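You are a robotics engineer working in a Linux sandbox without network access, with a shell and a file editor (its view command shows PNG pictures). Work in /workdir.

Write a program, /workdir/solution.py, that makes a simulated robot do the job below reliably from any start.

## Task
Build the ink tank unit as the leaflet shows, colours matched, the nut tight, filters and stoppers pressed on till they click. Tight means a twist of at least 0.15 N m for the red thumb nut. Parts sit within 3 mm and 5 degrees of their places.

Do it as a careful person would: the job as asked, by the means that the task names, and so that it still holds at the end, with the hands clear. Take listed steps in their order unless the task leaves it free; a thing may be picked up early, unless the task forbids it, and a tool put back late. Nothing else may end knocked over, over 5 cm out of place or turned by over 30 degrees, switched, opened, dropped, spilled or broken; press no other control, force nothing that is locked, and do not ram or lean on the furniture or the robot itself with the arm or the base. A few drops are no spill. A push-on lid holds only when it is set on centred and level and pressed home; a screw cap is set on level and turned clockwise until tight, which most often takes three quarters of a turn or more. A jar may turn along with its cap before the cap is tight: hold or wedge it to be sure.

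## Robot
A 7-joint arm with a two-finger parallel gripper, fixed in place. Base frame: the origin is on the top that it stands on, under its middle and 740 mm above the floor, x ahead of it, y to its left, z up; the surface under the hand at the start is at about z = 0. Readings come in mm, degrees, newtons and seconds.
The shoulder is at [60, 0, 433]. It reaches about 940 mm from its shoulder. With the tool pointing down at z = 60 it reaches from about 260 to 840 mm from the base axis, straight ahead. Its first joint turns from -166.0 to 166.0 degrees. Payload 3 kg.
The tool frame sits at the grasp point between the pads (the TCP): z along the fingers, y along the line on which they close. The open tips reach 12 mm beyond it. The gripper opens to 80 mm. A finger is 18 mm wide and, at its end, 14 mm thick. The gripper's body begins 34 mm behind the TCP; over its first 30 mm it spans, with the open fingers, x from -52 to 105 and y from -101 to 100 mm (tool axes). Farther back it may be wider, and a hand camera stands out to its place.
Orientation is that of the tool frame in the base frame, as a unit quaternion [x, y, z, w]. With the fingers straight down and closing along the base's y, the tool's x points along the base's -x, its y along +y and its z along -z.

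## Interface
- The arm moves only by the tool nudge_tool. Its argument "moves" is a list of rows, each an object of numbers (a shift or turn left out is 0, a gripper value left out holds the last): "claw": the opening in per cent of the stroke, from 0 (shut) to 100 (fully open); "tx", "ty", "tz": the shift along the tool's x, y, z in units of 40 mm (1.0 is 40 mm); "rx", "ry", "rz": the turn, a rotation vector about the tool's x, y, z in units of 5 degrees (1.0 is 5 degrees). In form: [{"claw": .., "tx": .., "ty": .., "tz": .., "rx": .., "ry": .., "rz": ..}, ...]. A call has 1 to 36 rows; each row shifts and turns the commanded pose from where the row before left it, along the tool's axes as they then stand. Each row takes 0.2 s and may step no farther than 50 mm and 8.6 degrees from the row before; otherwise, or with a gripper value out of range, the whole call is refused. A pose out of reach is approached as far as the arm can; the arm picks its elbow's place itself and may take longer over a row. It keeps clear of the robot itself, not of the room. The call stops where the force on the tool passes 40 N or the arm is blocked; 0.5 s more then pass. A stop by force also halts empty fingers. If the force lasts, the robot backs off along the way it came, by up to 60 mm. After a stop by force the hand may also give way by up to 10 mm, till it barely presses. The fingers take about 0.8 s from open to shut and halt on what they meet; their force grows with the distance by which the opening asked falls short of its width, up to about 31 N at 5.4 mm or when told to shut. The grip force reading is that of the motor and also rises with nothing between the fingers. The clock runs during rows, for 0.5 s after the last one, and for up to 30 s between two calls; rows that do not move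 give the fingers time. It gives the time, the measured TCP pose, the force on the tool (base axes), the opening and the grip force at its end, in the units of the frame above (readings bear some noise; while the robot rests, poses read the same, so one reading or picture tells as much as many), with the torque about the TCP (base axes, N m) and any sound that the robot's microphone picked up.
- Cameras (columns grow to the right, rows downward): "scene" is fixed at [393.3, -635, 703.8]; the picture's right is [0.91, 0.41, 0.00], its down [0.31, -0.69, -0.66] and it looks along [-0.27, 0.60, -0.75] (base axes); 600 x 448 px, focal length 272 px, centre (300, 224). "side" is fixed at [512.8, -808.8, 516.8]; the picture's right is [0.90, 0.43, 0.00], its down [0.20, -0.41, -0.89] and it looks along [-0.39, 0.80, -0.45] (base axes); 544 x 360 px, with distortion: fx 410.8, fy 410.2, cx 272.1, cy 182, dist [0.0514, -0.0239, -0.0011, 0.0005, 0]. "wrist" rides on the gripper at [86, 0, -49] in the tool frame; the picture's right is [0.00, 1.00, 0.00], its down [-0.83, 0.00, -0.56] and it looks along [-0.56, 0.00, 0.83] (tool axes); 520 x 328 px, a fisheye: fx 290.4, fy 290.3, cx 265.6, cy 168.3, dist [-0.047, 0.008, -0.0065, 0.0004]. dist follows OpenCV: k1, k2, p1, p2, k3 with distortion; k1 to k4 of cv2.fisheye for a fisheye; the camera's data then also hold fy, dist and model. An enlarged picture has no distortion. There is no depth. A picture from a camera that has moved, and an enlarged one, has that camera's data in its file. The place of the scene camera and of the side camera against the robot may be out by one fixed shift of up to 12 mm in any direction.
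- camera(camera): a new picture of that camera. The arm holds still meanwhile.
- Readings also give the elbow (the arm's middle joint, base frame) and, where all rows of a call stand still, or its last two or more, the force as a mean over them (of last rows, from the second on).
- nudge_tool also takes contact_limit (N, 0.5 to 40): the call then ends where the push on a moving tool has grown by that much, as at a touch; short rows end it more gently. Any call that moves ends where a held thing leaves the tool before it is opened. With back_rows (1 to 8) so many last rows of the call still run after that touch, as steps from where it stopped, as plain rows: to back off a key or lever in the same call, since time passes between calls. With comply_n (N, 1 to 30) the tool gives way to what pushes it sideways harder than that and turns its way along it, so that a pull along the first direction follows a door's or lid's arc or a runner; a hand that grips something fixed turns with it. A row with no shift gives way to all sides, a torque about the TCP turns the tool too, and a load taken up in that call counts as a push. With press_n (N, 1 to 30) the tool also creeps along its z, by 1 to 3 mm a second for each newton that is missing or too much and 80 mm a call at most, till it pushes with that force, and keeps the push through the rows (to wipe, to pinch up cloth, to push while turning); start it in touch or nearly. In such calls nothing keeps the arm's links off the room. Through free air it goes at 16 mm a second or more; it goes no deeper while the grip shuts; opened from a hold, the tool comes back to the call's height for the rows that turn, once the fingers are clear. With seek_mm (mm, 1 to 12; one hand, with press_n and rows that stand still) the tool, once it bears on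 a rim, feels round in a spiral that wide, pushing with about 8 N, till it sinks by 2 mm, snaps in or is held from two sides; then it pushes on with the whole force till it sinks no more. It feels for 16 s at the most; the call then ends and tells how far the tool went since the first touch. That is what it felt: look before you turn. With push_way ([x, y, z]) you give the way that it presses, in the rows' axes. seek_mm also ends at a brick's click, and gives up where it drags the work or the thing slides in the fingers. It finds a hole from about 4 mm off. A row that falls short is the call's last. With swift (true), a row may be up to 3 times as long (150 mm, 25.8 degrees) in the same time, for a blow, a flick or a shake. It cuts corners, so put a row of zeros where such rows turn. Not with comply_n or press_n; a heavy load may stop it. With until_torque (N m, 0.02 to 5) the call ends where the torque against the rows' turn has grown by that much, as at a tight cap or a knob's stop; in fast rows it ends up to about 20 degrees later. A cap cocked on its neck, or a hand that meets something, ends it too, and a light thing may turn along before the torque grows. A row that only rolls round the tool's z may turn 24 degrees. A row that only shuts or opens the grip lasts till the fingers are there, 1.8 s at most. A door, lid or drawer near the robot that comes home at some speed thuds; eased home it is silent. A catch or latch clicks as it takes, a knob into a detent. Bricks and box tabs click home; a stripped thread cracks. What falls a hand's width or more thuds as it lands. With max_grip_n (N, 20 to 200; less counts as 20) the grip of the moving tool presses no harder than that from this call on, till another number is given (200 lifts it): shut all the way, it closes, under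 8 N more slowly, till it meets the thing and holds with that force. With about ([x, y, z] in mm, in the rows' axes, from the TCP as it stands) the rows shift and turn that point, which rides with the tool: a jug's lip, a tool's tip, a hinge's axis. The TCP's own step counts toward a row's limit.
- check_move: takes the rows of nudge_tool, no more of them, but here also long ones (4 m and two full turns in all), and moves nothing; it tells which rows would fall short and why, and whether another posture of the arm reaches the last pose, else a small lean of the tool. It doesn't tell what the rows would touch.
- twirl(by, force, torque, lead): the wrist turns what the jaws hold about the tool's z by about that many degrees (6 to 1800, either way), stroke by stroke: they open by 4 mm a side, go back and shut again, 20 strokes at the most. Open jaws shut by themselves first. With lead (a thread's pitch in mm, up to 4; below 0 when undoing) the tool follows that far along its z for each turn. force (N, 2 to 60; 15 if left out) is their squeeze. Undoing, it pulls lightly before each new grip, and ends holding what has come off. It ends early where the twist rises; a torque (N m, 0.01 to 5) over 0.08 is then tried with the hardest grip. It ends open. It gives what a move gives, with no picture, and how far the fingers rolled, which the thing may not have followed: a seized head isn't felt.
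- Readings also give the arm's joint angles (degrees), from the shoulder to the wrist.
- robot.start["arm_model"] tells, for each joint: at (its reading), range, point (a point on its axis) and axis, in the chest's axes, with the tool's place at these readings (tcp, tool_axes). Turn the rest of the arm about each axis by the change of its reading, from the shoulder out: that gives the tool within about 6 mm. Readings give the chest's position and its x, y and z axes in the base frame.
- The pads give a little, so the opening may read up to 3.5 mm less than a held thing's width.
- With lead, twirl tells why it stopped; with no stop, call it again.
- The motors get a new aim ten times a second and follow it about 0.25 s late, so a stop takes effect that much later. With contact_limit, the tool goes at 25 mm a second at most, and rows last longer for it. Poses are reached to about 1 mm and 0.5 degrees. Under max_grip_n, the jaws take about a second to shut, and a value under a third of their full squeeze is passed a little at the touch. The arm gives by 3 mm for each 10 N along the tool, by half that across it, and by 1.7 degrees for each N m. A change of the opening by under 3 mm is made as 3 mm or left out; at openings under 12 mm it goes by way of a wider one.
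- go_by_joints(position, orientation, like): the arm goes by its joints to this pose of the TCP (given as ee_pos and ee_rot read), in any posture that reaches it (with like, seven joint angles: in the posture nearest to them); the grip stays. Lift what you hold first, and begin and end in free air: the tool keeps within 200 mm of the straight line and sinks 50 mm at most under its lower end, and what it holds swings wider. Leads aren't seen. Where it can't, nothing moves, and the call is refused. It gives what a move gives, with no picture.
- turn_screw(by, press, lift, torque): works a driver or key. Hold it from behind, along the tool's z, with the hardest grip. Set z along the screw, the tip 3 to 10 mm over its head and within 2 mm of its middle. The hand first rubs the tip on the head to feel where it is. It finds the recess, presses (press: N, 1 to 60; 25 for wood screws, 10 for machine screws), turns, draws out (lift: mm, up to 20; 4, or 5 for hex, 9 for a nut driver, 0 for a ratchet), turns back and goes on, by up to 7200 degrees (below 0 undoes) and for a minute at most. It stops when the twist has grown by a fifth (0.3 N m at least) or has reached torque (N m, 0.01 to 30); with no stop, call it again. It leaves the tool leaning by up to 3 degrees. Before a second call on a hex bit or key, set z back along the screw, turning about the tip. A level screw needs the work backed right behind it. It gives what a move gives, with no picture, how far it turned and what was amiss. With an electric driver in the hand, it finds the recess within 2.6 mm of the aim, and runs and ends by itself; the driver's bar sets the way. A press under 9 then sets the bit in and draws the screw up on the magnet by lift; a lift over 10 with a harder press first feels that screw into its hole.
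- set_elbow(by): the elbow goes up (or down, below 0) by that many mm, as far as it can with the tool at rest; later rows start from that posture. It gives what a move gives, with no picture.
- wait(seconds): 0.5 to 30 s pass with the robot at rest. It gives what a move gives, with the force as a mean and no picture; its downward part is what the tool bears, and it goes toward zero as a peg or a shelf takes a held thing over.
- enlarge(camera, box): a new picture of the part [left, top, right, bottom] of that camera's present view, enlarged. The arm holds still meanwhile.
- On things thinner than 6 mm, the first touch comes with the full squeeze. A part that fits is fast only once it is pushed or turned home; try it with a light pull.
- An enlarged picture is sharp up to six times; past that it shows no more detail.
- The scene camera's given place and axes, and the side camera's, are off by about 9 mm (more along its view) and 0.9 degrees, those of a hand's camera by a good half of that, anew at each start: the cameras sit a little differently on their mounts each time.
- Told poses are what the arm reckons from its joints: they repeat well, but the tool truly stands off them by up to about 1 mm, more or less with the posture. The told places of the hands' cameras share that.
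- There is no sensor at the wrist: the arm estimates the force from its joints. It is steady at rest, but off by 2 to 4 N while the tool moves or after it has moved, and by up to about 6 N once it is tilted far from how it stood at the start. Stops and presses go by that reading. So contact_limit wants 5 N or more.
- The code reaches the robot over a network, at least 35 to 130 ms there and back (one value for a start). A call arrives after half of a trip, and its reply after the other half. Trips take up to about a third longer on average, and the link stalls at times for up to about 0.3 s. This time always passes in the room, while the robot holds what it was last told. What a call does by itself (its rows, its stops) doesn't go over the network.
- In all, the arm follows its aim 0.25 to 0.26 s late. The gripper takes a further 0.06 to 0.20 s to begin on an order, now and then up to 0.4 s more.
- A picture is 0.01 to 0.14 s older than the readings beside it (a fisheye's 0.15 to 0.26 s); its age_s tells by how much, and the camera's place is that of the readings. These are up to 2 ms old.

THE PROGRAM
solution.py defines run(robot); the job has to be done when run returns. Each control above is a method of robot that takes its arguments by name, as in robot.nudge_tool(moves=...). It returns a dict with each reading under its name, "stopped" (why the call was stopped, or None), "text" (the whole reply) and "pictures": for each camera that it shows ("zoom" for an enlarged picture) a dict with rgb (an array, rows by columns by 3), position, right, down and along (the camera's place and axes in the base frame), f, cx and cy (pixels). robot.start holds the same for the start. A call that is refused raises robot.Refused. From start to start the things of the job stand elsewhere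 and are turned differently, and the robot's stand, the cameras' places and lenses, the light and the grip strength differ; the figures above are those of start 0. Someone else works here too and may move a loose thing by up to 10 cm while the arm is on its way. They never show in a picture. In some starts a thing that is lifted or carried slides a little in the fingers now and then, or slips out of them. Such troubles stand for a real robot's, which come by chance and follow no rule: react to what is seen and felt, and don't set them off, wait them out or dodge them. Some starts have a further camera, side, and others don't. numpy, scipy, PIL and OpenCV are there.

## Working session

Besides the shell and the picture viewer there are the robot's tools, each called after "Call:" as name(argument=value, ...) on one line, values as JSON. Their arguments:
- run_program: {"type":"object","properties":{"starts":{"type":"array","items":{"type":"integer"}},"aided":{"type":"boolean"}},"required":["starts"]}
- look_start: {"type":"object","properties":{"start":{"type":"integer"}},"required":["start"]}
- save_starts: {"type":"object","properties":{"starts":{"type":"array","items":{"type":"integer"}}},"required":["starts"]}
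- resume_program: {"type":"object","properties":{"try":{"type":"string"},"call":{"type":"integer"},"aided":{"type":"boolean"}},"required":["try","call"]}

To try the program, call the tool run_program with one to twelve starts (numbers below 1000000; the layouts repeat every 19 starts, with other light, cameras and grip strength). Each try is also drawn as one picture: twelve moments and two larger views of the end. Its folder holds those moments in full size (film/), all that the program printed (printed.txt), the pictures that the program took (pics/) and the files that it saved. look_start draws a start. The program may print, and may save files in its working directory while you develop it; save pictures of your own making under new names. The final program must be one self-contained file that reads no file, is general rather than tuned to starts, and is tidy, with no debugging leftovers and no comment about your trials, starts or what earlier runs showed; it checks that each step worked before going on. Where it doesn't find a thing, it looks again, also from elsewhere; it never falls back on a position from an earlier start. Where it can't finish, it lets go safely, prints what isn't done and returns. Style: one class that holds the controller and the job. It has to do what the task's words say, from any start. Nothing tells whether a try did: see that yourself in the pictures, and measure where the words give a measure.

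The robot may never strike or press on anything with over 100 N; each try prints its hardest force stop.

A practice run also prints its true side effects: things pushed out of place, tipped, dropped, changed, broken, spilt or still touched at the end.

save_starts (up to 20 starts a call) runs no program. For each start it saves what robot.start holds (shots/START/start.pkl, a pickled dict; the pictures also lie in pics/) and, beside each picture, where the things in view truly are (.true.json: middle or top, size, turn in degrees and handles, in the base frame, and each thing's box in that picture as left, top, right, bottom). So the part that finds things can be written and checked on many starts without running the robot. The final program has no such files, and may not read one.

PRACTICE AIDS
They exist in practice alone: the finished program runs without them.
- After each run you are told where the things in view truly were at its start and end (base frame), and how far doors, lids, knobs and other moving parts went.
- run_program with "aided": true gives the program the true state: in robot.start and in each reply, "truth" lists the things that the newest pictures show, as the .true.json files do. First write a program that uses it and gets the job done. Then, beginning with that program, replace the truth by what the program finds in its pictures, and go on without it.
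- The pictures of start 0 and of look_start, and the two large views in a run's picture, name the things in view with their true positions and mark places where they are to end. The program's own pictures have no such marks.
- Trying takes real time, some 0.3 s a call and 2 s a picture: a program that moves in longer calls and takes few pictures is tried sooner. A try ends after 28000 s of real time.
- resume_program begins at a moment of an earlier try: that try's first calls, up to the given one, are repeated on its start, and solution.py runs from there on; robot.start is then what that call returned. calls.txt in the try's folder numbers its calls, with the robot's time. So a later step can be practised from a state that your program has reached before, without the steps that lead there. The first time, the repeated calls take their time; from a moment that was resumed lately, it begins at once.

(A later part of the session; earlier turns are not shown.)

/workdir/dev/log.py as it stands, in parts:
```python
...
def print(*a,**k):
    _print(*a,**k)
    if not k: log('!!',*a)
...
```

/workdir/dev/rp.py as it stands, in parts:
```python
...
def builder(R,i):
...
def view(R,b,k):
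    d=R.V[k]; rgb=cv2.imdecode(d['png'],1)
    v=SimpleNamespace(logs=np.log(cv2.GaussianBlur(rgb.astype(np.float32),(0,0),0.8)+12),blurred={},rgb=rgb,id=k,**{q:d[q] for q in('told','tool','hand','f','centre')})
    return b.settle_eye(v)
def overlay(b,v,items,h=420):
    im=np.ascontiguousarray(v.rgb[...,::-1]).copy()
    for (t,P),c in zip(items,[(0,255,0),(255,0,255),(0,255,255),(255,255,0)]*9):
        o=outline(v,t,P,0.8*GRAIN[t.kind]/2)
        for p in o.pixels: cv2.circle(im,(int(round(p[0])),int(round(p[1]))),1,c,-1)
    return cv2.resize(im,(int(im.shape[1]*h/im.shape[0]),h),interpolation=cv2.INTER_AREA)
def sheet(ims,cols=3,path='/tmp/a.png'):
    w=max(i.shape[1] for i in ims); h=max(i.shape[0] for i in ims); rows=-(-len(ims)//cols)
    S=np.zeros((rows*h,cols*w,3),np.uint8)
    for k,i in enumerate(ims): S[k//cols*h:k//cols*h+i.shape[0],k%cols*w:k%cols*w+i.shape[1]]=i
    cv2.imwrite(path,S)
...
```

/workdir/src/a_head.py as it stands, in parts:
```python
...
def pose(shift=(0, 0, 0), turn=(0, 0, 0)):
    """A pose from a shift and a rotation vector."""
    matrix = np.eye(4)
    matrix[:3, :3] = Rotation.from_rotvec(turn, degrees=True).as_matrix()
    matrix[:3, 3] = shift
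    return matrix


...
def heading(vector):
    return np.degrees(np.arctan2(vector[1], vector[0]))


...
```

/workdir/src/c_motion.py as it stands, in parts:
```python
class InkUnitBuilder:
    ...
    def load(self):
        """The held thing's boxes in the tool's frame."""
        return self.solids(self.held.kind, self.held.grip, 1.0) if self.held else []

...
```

```bash
cd /workdir && grep -E "fit(24[0-9]|25[0-9]) " runs/044_start12/log.txt | cut -c1-170; grep -E "fit.*fittings tray" runs/044_start12/log.txt | grep -v "share 0.00" | cut -c1-150 | head -n 20; cat > /tmp/t1.py <<'E'
import sys; sys.path.insert(0,'/workdir/dev')
from why import *
R=load('044_start12'); b=builder(R,248); t=b.things['cyan stopper']; print(b.trays[0].pose[:3,3],heading(b.trays[0].pose[:3,0]))
ims=[overlay(b,view(R,b,k),[(t,t.pose),(b.trays[0],b.trays[0].pose)],400) for k in R.F[241]['views']+R.F[248]['views']]
R=load('044_start8'); i=[n for n,f in enumerate(R.F) if 'tray' in f['name']][:8]
for n in i: f=R.F[n]; print(n,f['name'],f['pose'][:3,3],heading(f['pose'][:3,0]))
b=builder(R,i[0])
ims+=[overlay(b,view(R,b,k),[(b.things[R.F[n]['name']],R.F[n]['pose']) for n in (i[0],i[2])],400) for k in R.F[i[0]]['views'][1:7]]
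sheet(ims,3)
E
python3 /tmp/t1.py; grep -E "fit.*tray|fingers|get_bear" runs/044_start8/log.txt | head -n 32 | cut -c1-150
```

```text
  fit240 sight_unit black tank share 0.75 ev 3.3 moved [-0.1 -0.2 -0.1] [-0.  -0.2 -0.2] err [-0.2 -0.8 -0.1]
  fit242 examine cyan stopper share 0.87 ev 5.1 moved [-0.1 -0.1 -0. ] [-0. -0. -0.] err [0.2 0.2 0.3]
  fit243 examine fittings tray share 0.44 ev 0.4 moved [ 0.2 -1.6  0. ] [-0.  -0.  -0.2] 
  fit244 examine tank tray share 0.00 ev -0.0 moved [0. 0. 0.] [-0. -0.  0.] 
  fit248 close_on cyan stopper share 0.89 ev 3.7 moved [ 0.3 -0.4 -0. ] [-0.  -0.  -0.1] err [ 0.5 -0.2  0.3]
  fit250 examine cyan stopper share 0.90 ev 5.6 moved [-0.3 -0.2 -0. ] [ 0.   0.  -0.1] err [ 0.3 -0.   0.3]
  fit251 examine fittings tray share 0.42 ev 0.2 moved [ 3.  -2.4 -0.1] [ 0.   0.  -0.2] 
  fit252 examine tank tray share 0.00 ev -0.0 moved [0. 0. 0.] [-0. -0.  0.] 
  fit256 close_on cyan stopper share 0.78 ev 2.3 moved [-0.1  1.3 -0. ] [ 0.  0. -1.] err [0.2 1.2 0.3]
  fit258 examine magenta stopper share 0.92 ev 5.8 moved [-0.   0.1 -0. ] [-0.  -0.  -0.6] err [ 0.3 -0.1  0.3]
  fit259 examine fittings tray share 0.46 ev 0.8 moved [3.1 0.9 0. ] [-0.   0.  -0.2] 
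  fit7 survey fittings tray share 0.52 ev 4.7 moved [-0.7  2.2 -0.2] [ 0.  -0.   1.1] 
  fit8 survey fittings tray share 0.58 ev 7.4 moved [-0.5  2.3 -0.1] [ 0.  -0.   1.1] 
  fit11 survey fittings tray share 0.57 ev 6.2 moved [-1.9  1.1 -0.1] [ 0. -0.  2.] 
  fit12 survey fittings tray share 0.52 ev 4.6 moved [-1.9  1.1 -0.1] [ 0. -0.  2.] 
  fit31 examine fittings tray share 0.55 ev 1.1 moved [ 0.3  0.5 -0. ] [0. 0. 0.] 
  fit41 examine fittings tray share 0.58 ev 1.9 moved [-0.  -1.6 -0. ] [ 0.   0.  -0.1] 
  fit45 examine fittings tray share 0.82 ev 5.9 moved [ 0.1  1.7 -0. ] [ 0.  -0.   0.1] 
  fit150 examine fittings tray share 0.51 ev 0.8 moved [ 0.1  0.3 -0. ] [0.  0.  0.2] 
  fit176 examine fittings tray share 0.56 ev 1.2 moved [-0.3 -0.3 -0. ] [ 0.   0.  -0.1] 
  fit183 examine fittings tray share 0.39 ev -0.0 moved [ 0.4 -0.  -0. ] [-0.  -0.  -0.2] 
  fit200 examine fittings tray share 0.40 ev -0.0 moved [ 1. -0. -0.] [-0.  -0.  -0.1] 
  fit243 examine fittings tray share 0.44 ev 0.4 moved [ 0.2 -1.6  0. ] [-0.  -0.  -0.2] 
  fit251 examine fittings tray share 0.42 ev 0.2 moved [ 3.  -2.4 -0.1] [ 0.   0.  -0.2] 
  fit259 examine fittings tray share 0.46 ev 0.8 moved [3.1 0.9 0. ] [-0.   0.  -0.2] 
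  fit273 examine fittings tray share 0.83 ev 6.2 moved [-0.3 -0.1 -0.1] [ 0.  -0.   0.2] 
  fit296 examine fittings tray share 0.47 ev 0.6 moved [-0.  -2.2 -0. ] [ 0.   0.  -0.1] 
  fit306 examine fittings tray share 0.43 ev 0.3 moved [-0.2  0.2  0. ] [-0.  -0.   0.1] 
  fit314 examine fittings tray share 0.78 ev 3.1 moved [-0.   3.3 -0. ] [ 0.  -0.   0.1] 
  fit331 examine fittings tray share 0.44 ev 0.3 moved [ 0.1  1.2 -0. ] [-0.  -0.   0.1] 
[743.8 311.1   0. ] -0.7876984080978179
7 fittings tray [ 304.7 -239.4    0. ] 90.16310619049545
8 fittings tray [ 304.7 -239.4    0. ] -89.83744697170087
9 tank tray [304.8 339.3   0.1] 90.15113469862463
10 tank tray [304.9 339.4   0.1] -89.85364591542998
11 fittings tray [304.8 338.7   0.1] 90.16912366228097
12 fittings tray [304.8 339.2   0.1] -89.84663911017887
13 tank tray [ 304.7 -239.5    0. ] 90.16298184825628
14 tank tray [ 304.7 -239.5    0. ] -89.83778723002523
fingers [0. 0. 0. 0. 0. 0.]
  sight0 get_bearings holder ['0.52/2.8', '0.16/-5.9', '0.15/-6.0'] [263.7  56.3  16.7] axis [ 0. -0.  1.] err [-2.3  6.3  1.2] 6.2s
  sight1 get_bearings leaflet ['0.81/4.9', '0.16/-3.2', '0.17/-3.6'] [493.1  50.4  14.3] axis [0. 0. 1.]  7.0s
  fit2 get_bearings holder share 0.42 ev 0.4 moved [4.  1.1 0. ] [0. 0. 0.] err [ 1.7  7.3 -0.2]
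  fit3 get_bearings holder share 0.34 ev -1.5 moved [ 7.7 -1.5 -0. ] [0.  0.  0.1] err [ 5.4  4.8 -0.2]
  fit4 get_bearings holder share 0.37 ev -0.7 moved [ 9.   1.4 -0. ] [-0.   0.   0.1] err [ 6.8  7.7 -0.2]
  fit5 get_bearings holder share 0.35 ev -1.1 moved [ 6.4 -1.4 -0. ] [-0.   0.   0.1] err [ 4.1  4.9 -0.2]
  fit6 get_bearings holder share 0.49 ev 2.2 moved [5.2 2.1 0. ] [0.  0.  0.2] err [ 2.9  8.4 -0.2]
  fit7 survey fittings tray share 0.36 ev -1.5 moved [2.  1.2 0. ] [-0.   0.  -0.8] 
  fit8 survey fittings tray share 0.33 ev -2.9 moved [2.  1.2 0. ] [-0.   0.  -0.8] 
  fit9 survey tank tray share 0.34 ev -2.5 moved [-0.8  0.9  0.1] [-0.   0.   1.2] 
  fit10 survey tank tray share 0.34 ev -2.3 moved [-0.8  1.1  0.1] [-0.   0.   1.1] 
  fit11 survey fittings tray share 0.29 ev -4.5 moved [-0.8  0.4  0.1] [-0.   0.   1.2] 
  fit12 survey fittings tray share 0.27 ev -5.6 moved [-0.8  0.8  0.1] [-0.   0.   1.2] 
  fit13 survey tank tray share 0.39 ev -0.5 moved [2.  1.2 0. ] [-0.   0.  -0.8] 
  fit14 survey tank tray share 0.38 ev -1.0 moved [2.  1.2 0. ] [-0.   0.  -0.8] 
!! Trouble with the cyan tank: I don't find the fittings tray.
fingers [0. 0. 0. 0. 0. 0.]
  fit15 get_bearings holder share 0.41 ev 0.4 moved [3.8 1.4 0. ] [0. 0. 0.] err [ 1.5  7.7 -0.2]
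  fit16 get_bearings holder share 0.37 ev -0.6 moved [6.6 0.3 0. ] [0.  0.  0.1] err [ 4.4  6.6 -0.2]
  fit17 get_bearings holder share 0.38 ev -0.6 moved [ 6.1 -0.2  0. ] [0.  0.  0.1] err [ 3.8  6.  -0.2]
  fit18 get_bearings holder share 0.36 ev -0.9 moved [ 5.3  1.9 -0. ] [-0.   0.   0.1] err [ 3.   8.2 -0.2]
  fit19 get_bearings holder share 0.48 ev 1.9 moved [5.2 3.2 0. ] [0.  0.  0.2] err [ 2.9  9.5 -0.2]
  fit20 survey fittings tray share 0.35 ev -2.0 moved [2.3 1.1 0.1] [-0.   0.  -0.8] 
  fit21 survey fittings tray share 0.32 ev -3.7 moved [2.3 1.1 0. ] [-0.   0.  -0.8] 
  fit22 survey tank tray share 0.41 ev 0.3 moved [-0.7 -1.2  0. ] [-0.   0.  -0.8] 
  fit23 survey tank tray share 0.41 ev 0.3 moved [-0.7 -1.2  0. ] [-0.   0.  -0.8] 
  fit24 survey fittings tray share 0.39 ev -0.6 moved [-0.8 -1.2  0. ] [-0.   0.  -0.8] 
  fit25 survey fittings tray share 0.34 ev -2.5 moved [-0.8 -1.2  0. ] [-0.   0.  -0.8] 
  fit26 survey tank tray share 0.38 ev -1.0 moved [2.3 1.1 0.1] [-0.   0.  -0.8] 
  fit27 survey tank tray share 0.36 ev -1.6 moved [2.3 1.1 0.1] [-0.   0.  -0.8] 
!! Trouble with the cyan tank: I don't find the fittings tray.
```

View /tmp/a.png

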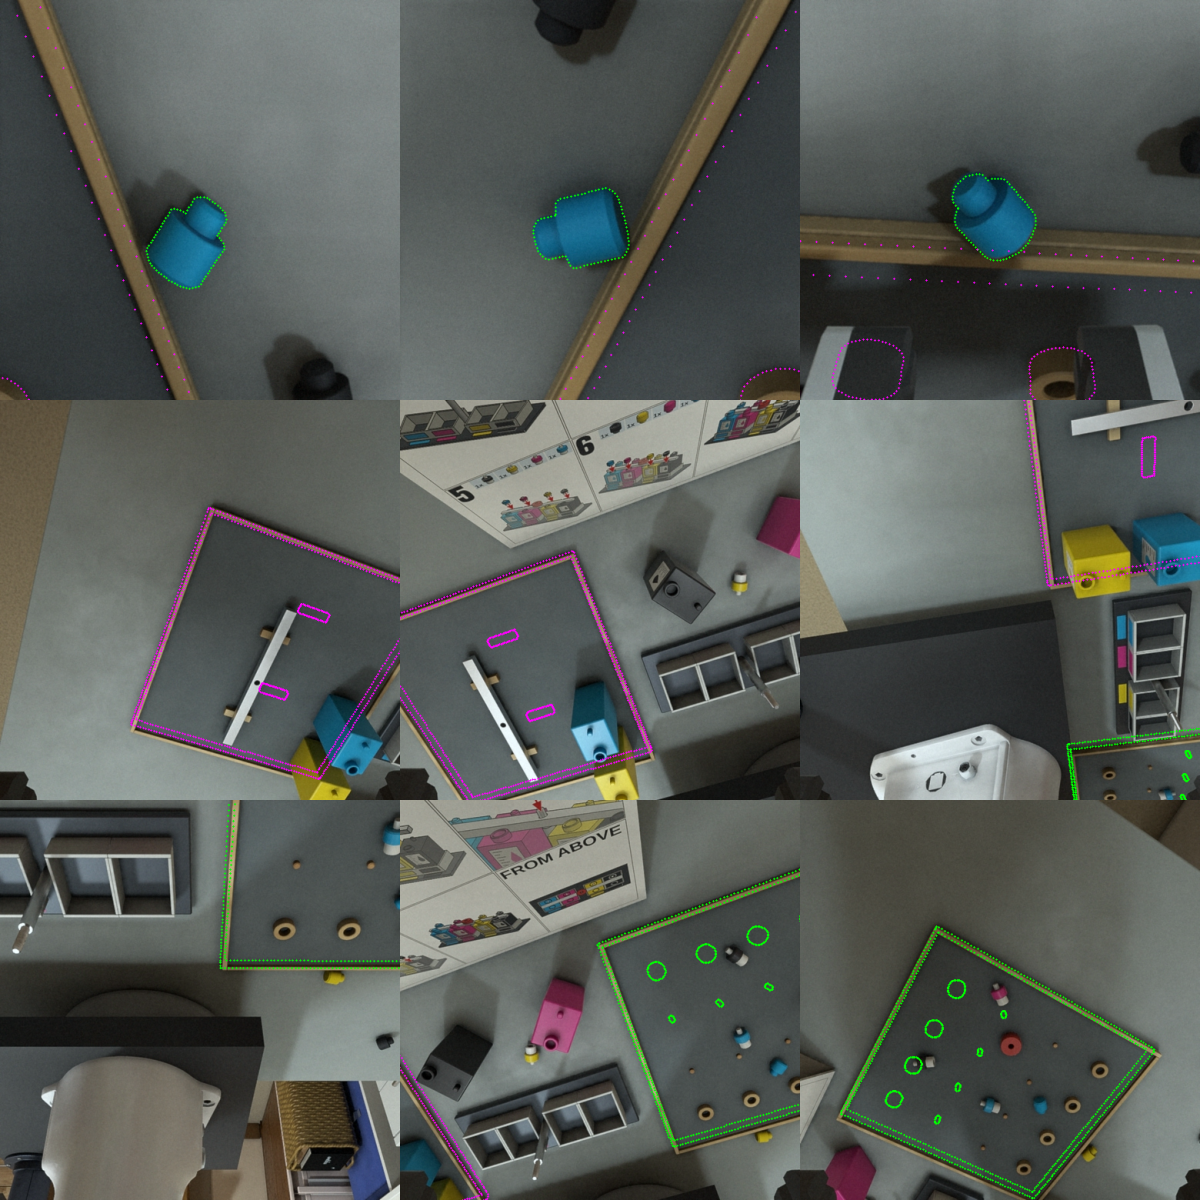

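```bash
cd /workdir && wc -l src/* && cat mk.sh && cat src/a_head* src/b_shapes*
```

```text
   207 src/a_head.py
   230 src/b_shapes.py
   304 src/c_motion.py
    48 src/d_look.py
   241 src/e_sight.py
   170 src/f_find.py
   281 src/g_plan.py
   372 src/h_job.py
  1853 total
#!/bin/bash
cd /workdir; cat src/[a-y]_*.py "$@" > solution.py; python3 -m py_compile solution.py
"""Builds the ink tank unit: tanks, clamp bar, thumb nut, air filters, stoppers.

Lengths are in mm, angles in degrees, poses are 4 x 4 matrices in the base frame.
"""
from contextlib import suppress
from functools import lru_cache
from itertools import compress, product
from types import SimpleNamespace

import cv2
import numpy as np
from scipy.spatial import ConvexHull
from scipy.spatial.transform import Rotation

COLOURS = ("cyan", "magenta", "yellow", "black")
HUES = {"magenta": -4.0, "red": 38.0, "wood": 66.0, "yellow": 85.0, "cyan": 217.0}

# The unit, in the holder's frame: x along the row of bays, y to the back, z up from the table.
BAY_X = dict(zip(COLOURS, (-77.8, -32.0, 32.0, 77.8)))
BAY_HALF, BAY_WALL, BAY_FLOOR, BAY_RIM = (20.5, 25.6), (2.5, 2.9), 10.0, 33.5
POST_TOP, STUD_TOP, THREAD_PITCH = 80.5, 105.0, 1.0
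TANK_HALF, TANK_HEIGHT, TANK_ROUND, PORT_HEIGHT = (20.0, 25.0), 75.0, 2.0, 8.0
PORT_Y = {"stopper": -16.0, "filter": 16.0}
BAR_HALF, BAR_HOLE = (100.0, 6.5, 5.0), 3.7
LEAFLET_WIDTH, LEAFLET_RUN, LEAFLET_TOP, LEAFLET_DEPTH = 420.0, 135.0, 265.0, 193.0
TABLE, CUPBOARD = 0.3, 760.0

# The trays: the tanks' tray has two rests for the bar, the fittings' rack has rings and pegs (radius, top, y).
TRAY_HALF, TRAY_RIM, TRAY_FLOOR, WOOD_TOP = (144.0, 153.5), 4.0, 6.3, 14.3
BAR_RESTS, REST_HALF = ((-20.0, 40.0), (-20.0, -80.0)), (18.0, 5.0)
RACK_ROWS, RACK_X = ((10.0, WOOD_TOP, -100.0), (2.8, 15.3, -35.0)), (-90.0, -30.0, 30.0, 90.0)

# Turned parts, from their lower end up: radius, foot, top, chamfer at the foot and at the top.
TURNED = {
    "stopper": ((4.7, 0.0, 6.5, 1.2, 0.0), (8.0, 6.5, 19.5, 0.3, 1.5)),
    "filter": ((6.2, 0.0, 9.0, 0.5, 0.0), (8.5, 9.0, 19.0, 1.0, 1.0), (2.8, 19.0, 25.0, 0.0, 0.3)),
    "nut": ((12.3, 0.0, 15.0, 0.6, 0.6),),
}
MIDDLE = {"stopper": 11.0, "filter": 13.0, "nut": 7.5, "tank": 37.5, "holder": 15.0,
          "bar": 0.0, "leaflet": 0.0, "fingers": 0.0, "tray": 10.0, "rack": 10.0}

# For the search in pictures: its steps for each kind of thing, and the points that it goes by if not the middle.
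GRAIN = {"stopper": 2.0, "filter": 2.0, "nut": 2.5, "bar": 3.0, "holder": 3.0, "tank": 4.0,
         "leaflet": 10.0, "fingers": 1.5, "tray": 3.0, "rack": 3.0}
YAW_STEP = {"bar": 3, "leaflet": 3, "holder": 4, "tank": 15}
ANCHOR = {"holder": (BAY_X["magenta"], -36.0, 9.8), "leaflet": (0.0, 0.0, 0.0)}

# For a close look at each kind of thing: the camera's distance and the picture's span.
CLOSE_UP = {"stopper": (210, 90), "filter": (210, 90), "nut": (210, 90), "tank": (250, 170), "bar": (270, 270),
            "holder": (300, 290)}
# The share of an outline that must show for a thing to count as seen.
SEEN = 0.5

# For each kind of part: the heights along it at which the pads may take it, how far above its seat
# it first meets the unit, and the height above its seat from which it is sighted in.
GRIP_AT = {"stopper": (13, 15, 17, 19), "filter": (14, 16, 18, 20), "nut": (11.3,), "tank": (66, 71), "bar": (1,)}
ENTRY = {"stopper": 6.5, "filter": 8.0, "nut": 10.0, "tank": 23.5, "bar": 20.0}
HOVER = {"stopper": 35.0, "filter": 35.0, "nut": 40.0, "tank": 100.0, "bar": 55.0}

# Where the whole unit is taken to slide it: the bays' cross walls, else the stud or the nut (width, heights).
WALL_X, STUD_HANDLE, NUT_HANDLE = (54.9, 99.5), (6.0, (97, 105, 109)), (26.0, (106, 109))
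# How far a tray may be slid from its place to make room for the hand.
TRAY_PLAY = 38.0

# Pushes in newtons, and the nut's twist in newton metres.
TOUCH, DRAG, TIGHT = 7.0, 25.0, 0.25
PRESS = {"stopper": 28.0, "filter": 28.0, "nut": 6.0, "tank": 12.0, "bar": 10.0}

# How many goes a part gets (one that ends in a slip counts a fifth), and how many may fail in a row.
MOST_TRIES, MOST_TROUBLES = 8, 25

# The hand, in the tool's frame.
PAD_Z, PAD_HALF, FINGER_TIP, CAMERA_SLANT = 3.3, (8.7, 8.0), 11.8, 34.0
PITCHES = (-26, -14, 0, 14, 28, 38, 44, 48, 52)
SLACK, RELEASE, APPROACH, SIGHT_GAP = 8.0, 4.0, 40.0, 40.0


def pose(shift=(0, 0, 0), turn=(0, 0, 0)):
    """A pose from a shift and a rotation vector."""
    matrix = np.eye(4)
    matrix[:3, :3] = Rotation.from_rotvec(turn, degrees=True).as_matrix()
    matrix[:3, 3] = shift
    return matrix


def turn_of(matrix):
    """The rotation vector of a pose or of a stack of poses."""
    return Rotation.from_matrix(matrix[..., :3, :3]).as_rotvec(degrees=True)


def carry(matrix, points):
    """Points given in a pose's frame, in the frame that the pose is given in."""
    return np.asarray(points, float) @ matrix[:3, :3].T + matrix[:3, 3]


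def unit(vector):
    vector = np.asarray(vector, float)
    return vector / (np.linalg.norm(vector, axis=-1, keepdims=True) + 1e-12)


def heading(vector):
    return np.degrees(np.arctan2(vector[1], vector[0]))


def raised(matrix, by):
    return pose((0, 0, by)) @ matrix


def backed(tool, by):
    return tool @ pose((0, 0, -by))


def lean_of(grip):
    """How far from straight down the tool points when the part that it holds stands upright."""
    return np.degrees(np.arccos(np.clip(-grip[2, 2], -1, 1)))


def swung(matrix, start, end, about):
    """The pose turned about a point by the least turn that takes one direction to another."""
    axis = np.cross(start, end)
    angle = np.degrees(np.arctan2(np.linalg.norm(axis), np.dot(start, end)))
    return pose(about, angle * unit(axis)) @ pose(-np.asarray(about)) @ matrix


def spun(matrix, step):
    """The pose turned about its own z by all multiples of the step."""
    return np.array([matrix @ pose(turn=(0, 0, angle)) for angle in range(0, 360, step)])


def hand_pose(place, yaw, pitch=0.0, roll=0.0):
    """The tool pointing down with its camera trailing the heading yaw; pitch raises the camera, roll is about the heading."""
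    return pose(place, (0, 0, yaw)) @ pose(turn=(roll, 0, 0)) @ pose(turn=(0, 180 + pitch, 0))


def on_tray(frame, point, margin=0.0):
    return np.all(np.abs(carry(np.linalg.inv(frame), point)[:2]) < np.add(TRAY_HALF, margin))


def turns(axis, angles):
    """Rotation matrices about one axis, for an array of angles."""
    skew, angles = np.cross(np.eye(3), axis), np.radians(angles)[..., None, None]
    return np.eye(3) + np.sin(angles) * skew + (1 - np.cos(angles)) * (skew @ skew)


def turned(matrices, vectors):
    return (matrices @ np.asarray(vectors)[..., None])[..., 0]


def angle_about(axis, start, end):
    """The turn about the axis that takes start towards end."""
    return np.degrees(np.arctan2(np.cross(start, end) @ axis, np.sum(start * end, -1) - (start @ axis) * (end @ axis)))


def two_angles(outer, inner, start, end, branch):
    """The turns about two square axes that take start to end (nan: none); branch is 1 or -1."""
    a, b = (end @ outer)[..., None], (start @ inner)[..., None]
    left = np.sum(start * start, -1, keepdims=True) - a * a - b * b
    between = a * outer + b * inner + branch * np.sqrt(np.where(left < -0.01, np.nan, np.abs(left))) * np.cross(outer, inner)
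    return angle_about(outer, between, end), angle_about(inner, start, between)


def box(low, high, frame=None, pad=0.0):
    """A box as its middle's pose and its half sizes."""
    low, high = np.array(low, float), np.array(high, float)
    middle = pose((low + high) / 2)
    return (middle if frame is None else frame @ middle), np.abs(high - low) / 2 + pad


def drum(radius, foot, top, frame, pad=0.0, sides=8):
    """Boxes that together make a prism round a cylinder."""
    x, y = (radius + pad) * np.array((1, np.tan(np.pi / sides)))
    return [box((-x, -y, foot - pad), (x, y, top + pad), frame @ pose(turn=(0, 0, 360 * side / sides)))
            for side in range(sides // 2)]


def corners(boxes):
    signs = np.array([(x, y, z) for x in (-1, 1) for y in (-1, 1) for z in (-1, 1)])
    return np.vstack([carry(frame, signs * half) for frame, half in boxes])


def box_gaps(frames, halves, others, most=40.0):
    """Least gap, up to `most`, between each of N sets of moving boxes and the other boxes."""
    gaps = np.full(len(frames), most)
    if not others or not len(frames):
        return gaps
    if len(frames) > 32:
        return np.concatenate([box_gaps(part, halves, others, most) for part in np.array_split(frames, 2)])
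    fixed, sizes = np.array([b[0] for b in others]), np.array([b[1] for b in others])
    spans = np.einsum("naij,aj->nai", np.abs(frames[..., :3, :3]), halves) + most
    extents = np.einsum("bij,bj->bi", np.abs(fixed[:, :3, :3]), sizes)
    middles = frames[..., :3, 3]
    near = np.all((fixed[:, :3, 3] - extents < (middles + spans).max(axis=(0, 1)))
                  & (fixed[:, :3, 3] + extents > (middles - spans).min(axis=(0, 1))), axis=1)
    fixed, sizes, extents = fixed[near], sizes[near], extents[near]
    offset = middles[:, :, None] - fixed[:, :3, 3]
    n, a, b = np.nonzero(np.all(np.abs(offset) < spans[:, :, None] + extents, axis=3))
    offset = np.einsum("pji,pj->pi", fixed[b, :3, :3], offset[n, a, b])
    own = np.einsum("pji,pjk->pki", fixed[b, :3, :3], frames[n, a, :3, :3])
    square = np.broadcast_to(np.eye(3), own.shape)
    crossed = np.cross(square[:, :, None], own[:, None]).reshape(-1, 9, 3)
    axes = unit(np.concatenate([square, own, crossed], axis=1))
    apart = (np.abs(axes @ offset[..., None]) - np.abs(axes) @ sizes[b][..., None]
             - np.abs(axes @ own.transpose(0, 2, 1)) @ halves[a][..., None])[..., 0]
    apart[np.linalg.norm(axes, axis=2) < 0.5] = -np.inf
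    np.minimum.at(gaps, n, apart.max(axis=1, initial=-np.inf))
    return gaps



def hidden(eye, points, boxes):
    """Which points lie in or behind one of the boxes, seen from the eye."""
    frames, halves = np.array([b[0] for b in boxes]), np.array([b[1] for b in boxes])
    start = np.einsum("bji,bj->bi", frames[:, :3, :3], eye - frames[:, :3, 3])[:, None]
    rays = (points - eye) @ frames[:, :3, :3] + 1e-9
    low, high = (-halves[:, None] - start) / rays, (halves[:, None] - start) / rays
    enter, leave = np.minimum(low, high).max(axis=2), np.maximum(low, high).min(axis=2)
    return np.any((0 < enter) & (enter < np.minimum(leave, 1)), axis=0)


def pierced(eye, points, planes, depth):
    """Which rays from the eye through the points enter a convex solid before `depth` times their length."""
    rates = (points - eye) @ planes[:, :3].T + 1e-9
    cuts = -(planes[:, :3] @ eye + planes[:, 3] + 0.1) / rates
    return np.where(rates < 0, cuts, 0).max(axis=1) < np.where(rates > 0, cuts, depth).min(axis=1).clip(max=depth)


def ring(radius, height, y=0.0):
    angles = np.radians(np.arange(0, 360, 15))
    return np.column_stack([radius * np.cos(angles), y + radius * np.sin(angles), np.full(24, height)])


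@lru_cache(maxsize=None)
def skin_of(kind):
    """Points all over a turned part."""
    return np.vstack([ring(radius, height) for radius, foot, top, _, _ in TURNED[kind] for height in np.linspace(foot, top, 9)])


def on_axis(heights):
    return [(0, 0, height) for height in heights]


def solid(tone, points):
    """A convex piece of a thing that shows in a tone."""
    points = np.array(list(points), float)
    return SimpleNamespace(tone=tone, points=points, planes=np.unique(ConvexHull(points).equations.round(5), axis=0))


def patch(tone, points, facing):
    """A flat piece that shows from one side."""
    return SimpleNamespace(tone=tone, points=np.array(list(points), float), planes=None, facing=unit(facing))


def lathed(tone, radius, foot, top, lower=0.0, upper=0.0, y=0.0):
    return solid(tone, np.vstack([ring(radius - lower, foot, y), ring(radius, foot + lower, y),
                                  ring(radius, top - upper, y), ring(radius - upper, top, y)]))


def rounded(tone, half, height, radius):
    """A block with rounded edges."""
    signs = np.array(list(product((-1, 1), repeat=3)))
    core = signs * (np.array((*half, height / 2)) - radius) + (0, 0, height / 2)
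    return solid(tone, (core[:, None] + signs[:, None] * radius * unit(signs[1:] > 0)).reshape(-1, 3))


def woodwork(kind):
    """A tray's wooden blocks, by two corners each, and its wooden cylinders, as x, y, radius and top."""
    (x, y), rests = TRAY_HALF, BAR_RESTS * (kind == "tray")
    blocks = [((side * x, -y), (side * (x - TRAY_RIM), y)) for side in (-1, 1)]
    blocks += [((-x, side * y), (x, side * (y - TRAY_RIM))) for side in (-1, 1)]
    blocks += [(np.subtract(rest, REST_HALF), np.add(rest, REST_HALF)) for rest in rests]
    return ([((*low, TRAY_FLOOR + 1), (*high, WOOD_TOP)) for low, high in blocks],
            [(x, y, radius, top) for x in RACK_X * (kind == "rack") for radius, top, y in RACK_ROWS])


@lru_cache(maxsize=None)
def pieces(kind, colour):
    """What a thing looks like."""
    up, front = (0, 0, 1), (0, -1, 0)
    if kind == "nut":
        return [lathed(colour, *TURNED[kind][0]), patch("dark", ring(3, 15), up), patch("dark", ring(3, 0), (0, 0, -1))]
    if kind in TURNED:
        tones = ("white", colour, "white") if kind == "filter" else (colour, colour)
        return [lathed(tone, *part) for tone, part in zip(tones, TURNED[kind])]
    if kind == "bar":
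        x, y, z = BAR_HALF
        return [patch("white", product((0.5 - x, x - 0.5), (0.1 - y, y - 0.1), [z]), up), patch("dark", ring(BAR_HOLE, z), up)]
    if kind == "fingers":
        x, back, tip, inner = 8.65, -4.5, 10.7, SIGHT_GAP / 2
        return [part for side in (-1, 1) for part in (
            patch("black", product([x], (side * inner, side * (inner + 9.33)), (back, tip)), (1, 0, 0)),
            patch("white", product([x], (side * (inner + 9.33), side * (inner + 14.2)), (back, tip)), (1, 0, 0)),
            patch("black", product((-x, x), (side * inner, side * (inner + 8.2)), [back]), (0, 0, -1)))]
    if colour == "wood":
        blocks, cylinders = woodwork(kind)
        return ([solid(colour, product(*zip(*block))) for block in blocks]
                + [solid(colour, np.vstack([ring(radius, z, y) for z in (TRAY_FLOOR, top)]) + (x, 0, 0))
                   for x, y, radius, top in cylinders])
    if kind == "leaflet":
        edges = ((0, 2), (LEAFLET_RUN, LEAFLET_TOP))
        return [patch("white", [(side * LEAFLET_WIDTH / 2, *edge) for side in (-1, 1) for edge in edges],
                      (0, -LEAFLET_TOP, LEAFLET_RUN))]
    if kind == "tank":
        top = TANK_HEIGHT + PORT_HEIGHT
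        return [rounded(colour, TANK_HALF, TANK_HEIGHT, TANK_ROUND),
                patch("edge", product(*((0.5 - half, half - 0.5) for half in TANK_HALF), [TANK_HEIGHT - 0.5]), up),
                lathed("edge", 7.5, TANK_HEIGHT, top, 0, 0.5, PORT_Y["stopper"]),
                lathed("edge", 3.0, TANK_HEIGHT, top, 0, 0.7, PORT_Y["filter"]),
                patch("dark", ring(4.9, top, PORT_Y["stopper"]), up),
                patch("white", product((-13, 13), [-TANK_HALF[1] - 0.1], (33, 68)), front)]
    x, y = np.add(BAY_HALF, BAY_WALL)
    found = [rounded("black", (115, 45), 9.2, 1.5),
             lathed("dark", 5, 8, POST_TOP), lathed("dark", 3, POST_TOP, STUD_TOP, 0, 1)]
    for side in (-1, 1):
        ends = side * (BAY_X["yellow"] - x), side * (BAY_X["black"] + x)
        found += [solid(None, product(ends, (-y, y), (8, BAY_RIM))), patch("white", product(ends, (-y, y), [BAY_RIM]), up)]
    for tone, middle in BAY_X.items():
        found.append(patch("dark", product(middle + BAY_HALF[0] * np.array((-1, 1)), (-BAY_HALF[1], BAY_HALF[1]), [BAY_RIM]), up))
        found.append(patch(tone, product((middle - 17, middle + 17), [-y - 0.2], (16, 29)), front))
        if tone in HUES:
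            found.append(patch(tone, product((middle - 17, middle + 17), (-41, -30.7), [9.8]), up))
    return found


def chroma(logs):
    """The colour of pixels, given by the logarithms of red, green and blue, as complex numbers."""
    return logs @ np.array([0.707 + 0.408j, -0.707 + 0.408j, -0.816j], np.complex64)


def toned(logs, tone):
    """How strongly pixels show a tone."""
    if tone in HUES:
        along = chroma(logs) * np.exp(-1j * np.radians(HUES[tone])).astype(np.complex64)
        return 0.5 * np.maximum(along.real - 2 * np.abs(along.imag), 0)
    return logs @ np.full(3, 1 / 3 if tone == "white" else -1 / 3, np.float32)


def eye_of(picture):
    """A picture's camera as a pose: x to the right, y down, z along the view."""
    eye = pose(picture["position"])
    eye[:3, :3] = Rotation.from_matrix(np.array([picture[key] for key in ("right", "down", "along")]).T).as_matrix()
    return eye


def project(view, points):
    """Pixels and depths of points."""
    local = (points - view.eye[:3, 3]) @ view.eye[:3, :3]
    return view.centre + view.f * local[..., :2] / np.maximum(local[..., 2:], 1), local[..., 2]


def on_plane(view, pixels, height):
    """The points at a height that pixels show."""
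    rays = (pixels - view.centre) @ view.eye[:3, :2].T + view.f * view.eye[:3, 2]
    return view.eye[:3, 3] + rays * (height - view.eye[2, 3]) / np.minimum(rays[..., 2:], -1)


def in_picture(view, pixels, margin=4):
    return np.all((pixels >= margin) & (pixels < np.array(view.logs.shape[1::-1]) - margin), axis=-1)


def outline(view, thing, frame, spacing):
    """Points on the contours that a thing shows at a pose: places, pixels, outward normals and tones."""
    eye, parts = carry(np.linalg.inv(frame), view.eye[:3, 3]), pieces(thing.kind, thing.colour)
    places, normals, tones = [np.zeros((0, 3))], [np.zeros((0, 2))], []
    for part in parts:
        if part.tone is None or part.planes is None and unit(eye - part.points.mean(axis=0)) @ part.facing < 0.17:
            continue
        pixels, depths = project(view, carry(frame, part.points))
        if depths.min() < 2:
            continue
        loop = cv2.convexHull(pixels.astype(np.float32), returnPoints=False)[:, 0]
        sides = part.points[np.roll(loop, -1)] - part.points[loop]
        lengths = np.linalg.norm(pixels[np.roll(loop, -1)] - pixels[loop], axis=1) * depths.mean() / view.f + 1e-9
        count = int(np.clip(lengths.sum() / spacing, 10, 150))
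        along = (np.arange(count) + 0.5) / count * lengths.sum()
        side = np.searchsorted(np.cumsum(lengths), along)
        points = part.points[loop[side]] + sides[side] * (1 - (np.cumsum(lengths)[side] - along) / lengths[side])[:, None]
        keep = np.ones(count, bool)
        for other in parts:
            if other is not part and other.planes is not None:
                keep &= ~pierced(eye, points, other.planes, 9.0 if other.tone == part.tone in (*COLOURS, "wood") else 1.0)
        places.append(carry(frame, points[keep]))
        normals.append(unit(pixels[np.roll(loop, -1)] - pixels[loop])[side[keep], ::-1] * (1, -1))
        tones += [part.tone] * keep.sum()
    places = np.vstack(places)
    return SimpleNamespace(places=places, pixels=project(view, places)[0], normals=np.vstack(normals), tones=np.array(tones, str))


def contrasts(view, contour, shifts, width):
    """How well the tones inside and outside a contour agree with the picture, for each shift of it (-1 to 1)."""
    total, weight = np.zeros(len(shifts), np.float32), 1e-6
    for tone in set(contour.tones):
        key = tone, int(round(2 * np.log2(width)))
        if key not in view.blurred:
            image = toned(view.logs, tone)
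            if tone in ("black", "white"):
                image = image - 1.5 * np.maximum(np.abs(chroma(view.logs)) - 0.2, 0)
            image = cv2.GaussianBlur(image, (0, 0), width / 2.5)
            view.blurred[key] = np.pad(image, 1, constant_values=np.nan)
        image, some = view.blurred[key], contour.tones == tone
        sides = []
        for way in (-width, width):
            grid = (shifts[:, None] + contour.pixels[some] + way * contour.normals[some] + 1.5).astype(np.int32)
            sides.append(image[grid[..., 1].clip(0, image.shape[0] - 1), grid[..., 0].clip(0, image.shape[1] - 1)])
        step = np.nan_to_num(sides[0] - sides[1])
        step = np.abs(step) if tone == "edge" else step
        total += np.mean(step / (np.abs(step) + 0.1), axis=1) * np.sqrt(some.sum())
        weight += np.sqrt(some.sum())
    return total / weight


def edges(view, contour, reach):
    """For each contour point, how far out along its normal the best edge of its tone lies, and its strength (0 to 1)."""
    steps = np.arange(-np.ceil(reach) - 3, np.ceil(reach) + 3.1, 0.5)
    grid = contour.pixels[:, None] + steps[:, None] * contour.normals[:, None]
    sideways = contour.normals[:, None, ::-1] * (1.5, -1.5)
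    logs = sum(cv2.remap(view.logs, (grid + way * sideways).astype(np.float32), None, cv2.INTER_LINEAR,
                         borderMode=cv2.BORDER_REPLICATE) for way in (-1, 0, 1)) / 3
    slopes, steps = np.zeros((len(grid), len(steps) - 4)), steps[2:-2]
    for tone in set(contour.tones):
        some = contour.tones == tone
        profile = toned(logs[some], tone)
        slope = profile[:, :-4] - profile[:, 4:]
        slopes[some] = slope if tone in HUES else np.maximum(slope, -slope if tone == "edge" else -0.4 * slope)
    peaks = np.where((slopes > 0.02) & (slopes >= np.roll(slopes, 1, 1)) & (slopes > np.roll(slopes, -1, 1)), slopes, 0)
    neutral = np.isin(contour.tones, ("black", "white"))
    peaks[neutral] *= np.abs(chroma(logs[neutral, :-4])) < 0.45
    each = np.arange(len(grid))
    best = np.argmax(np.sqrt(peaks) * np.exp(-0.5 * (steps / reach) ** 2) * (np.abs(steps) <= reach), axis=1)
    changes = np.exp(logs[:, :-4]) - np.exp(logs[:, 4:])
    weights = np.maximum(np.sum(changes * changes[each, best][:, None], axis=2), 1e-6) ** 3
    weights *= np.abs(steps - steps[best, None]) <= 2.5
    return weights @ steps / weights.sum(axis=1), np.minimum(peaks[each, best] / 0.06, 1)


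def best_of(fits):
    return max(fits, key=lambda fit: fit.evidence)
```

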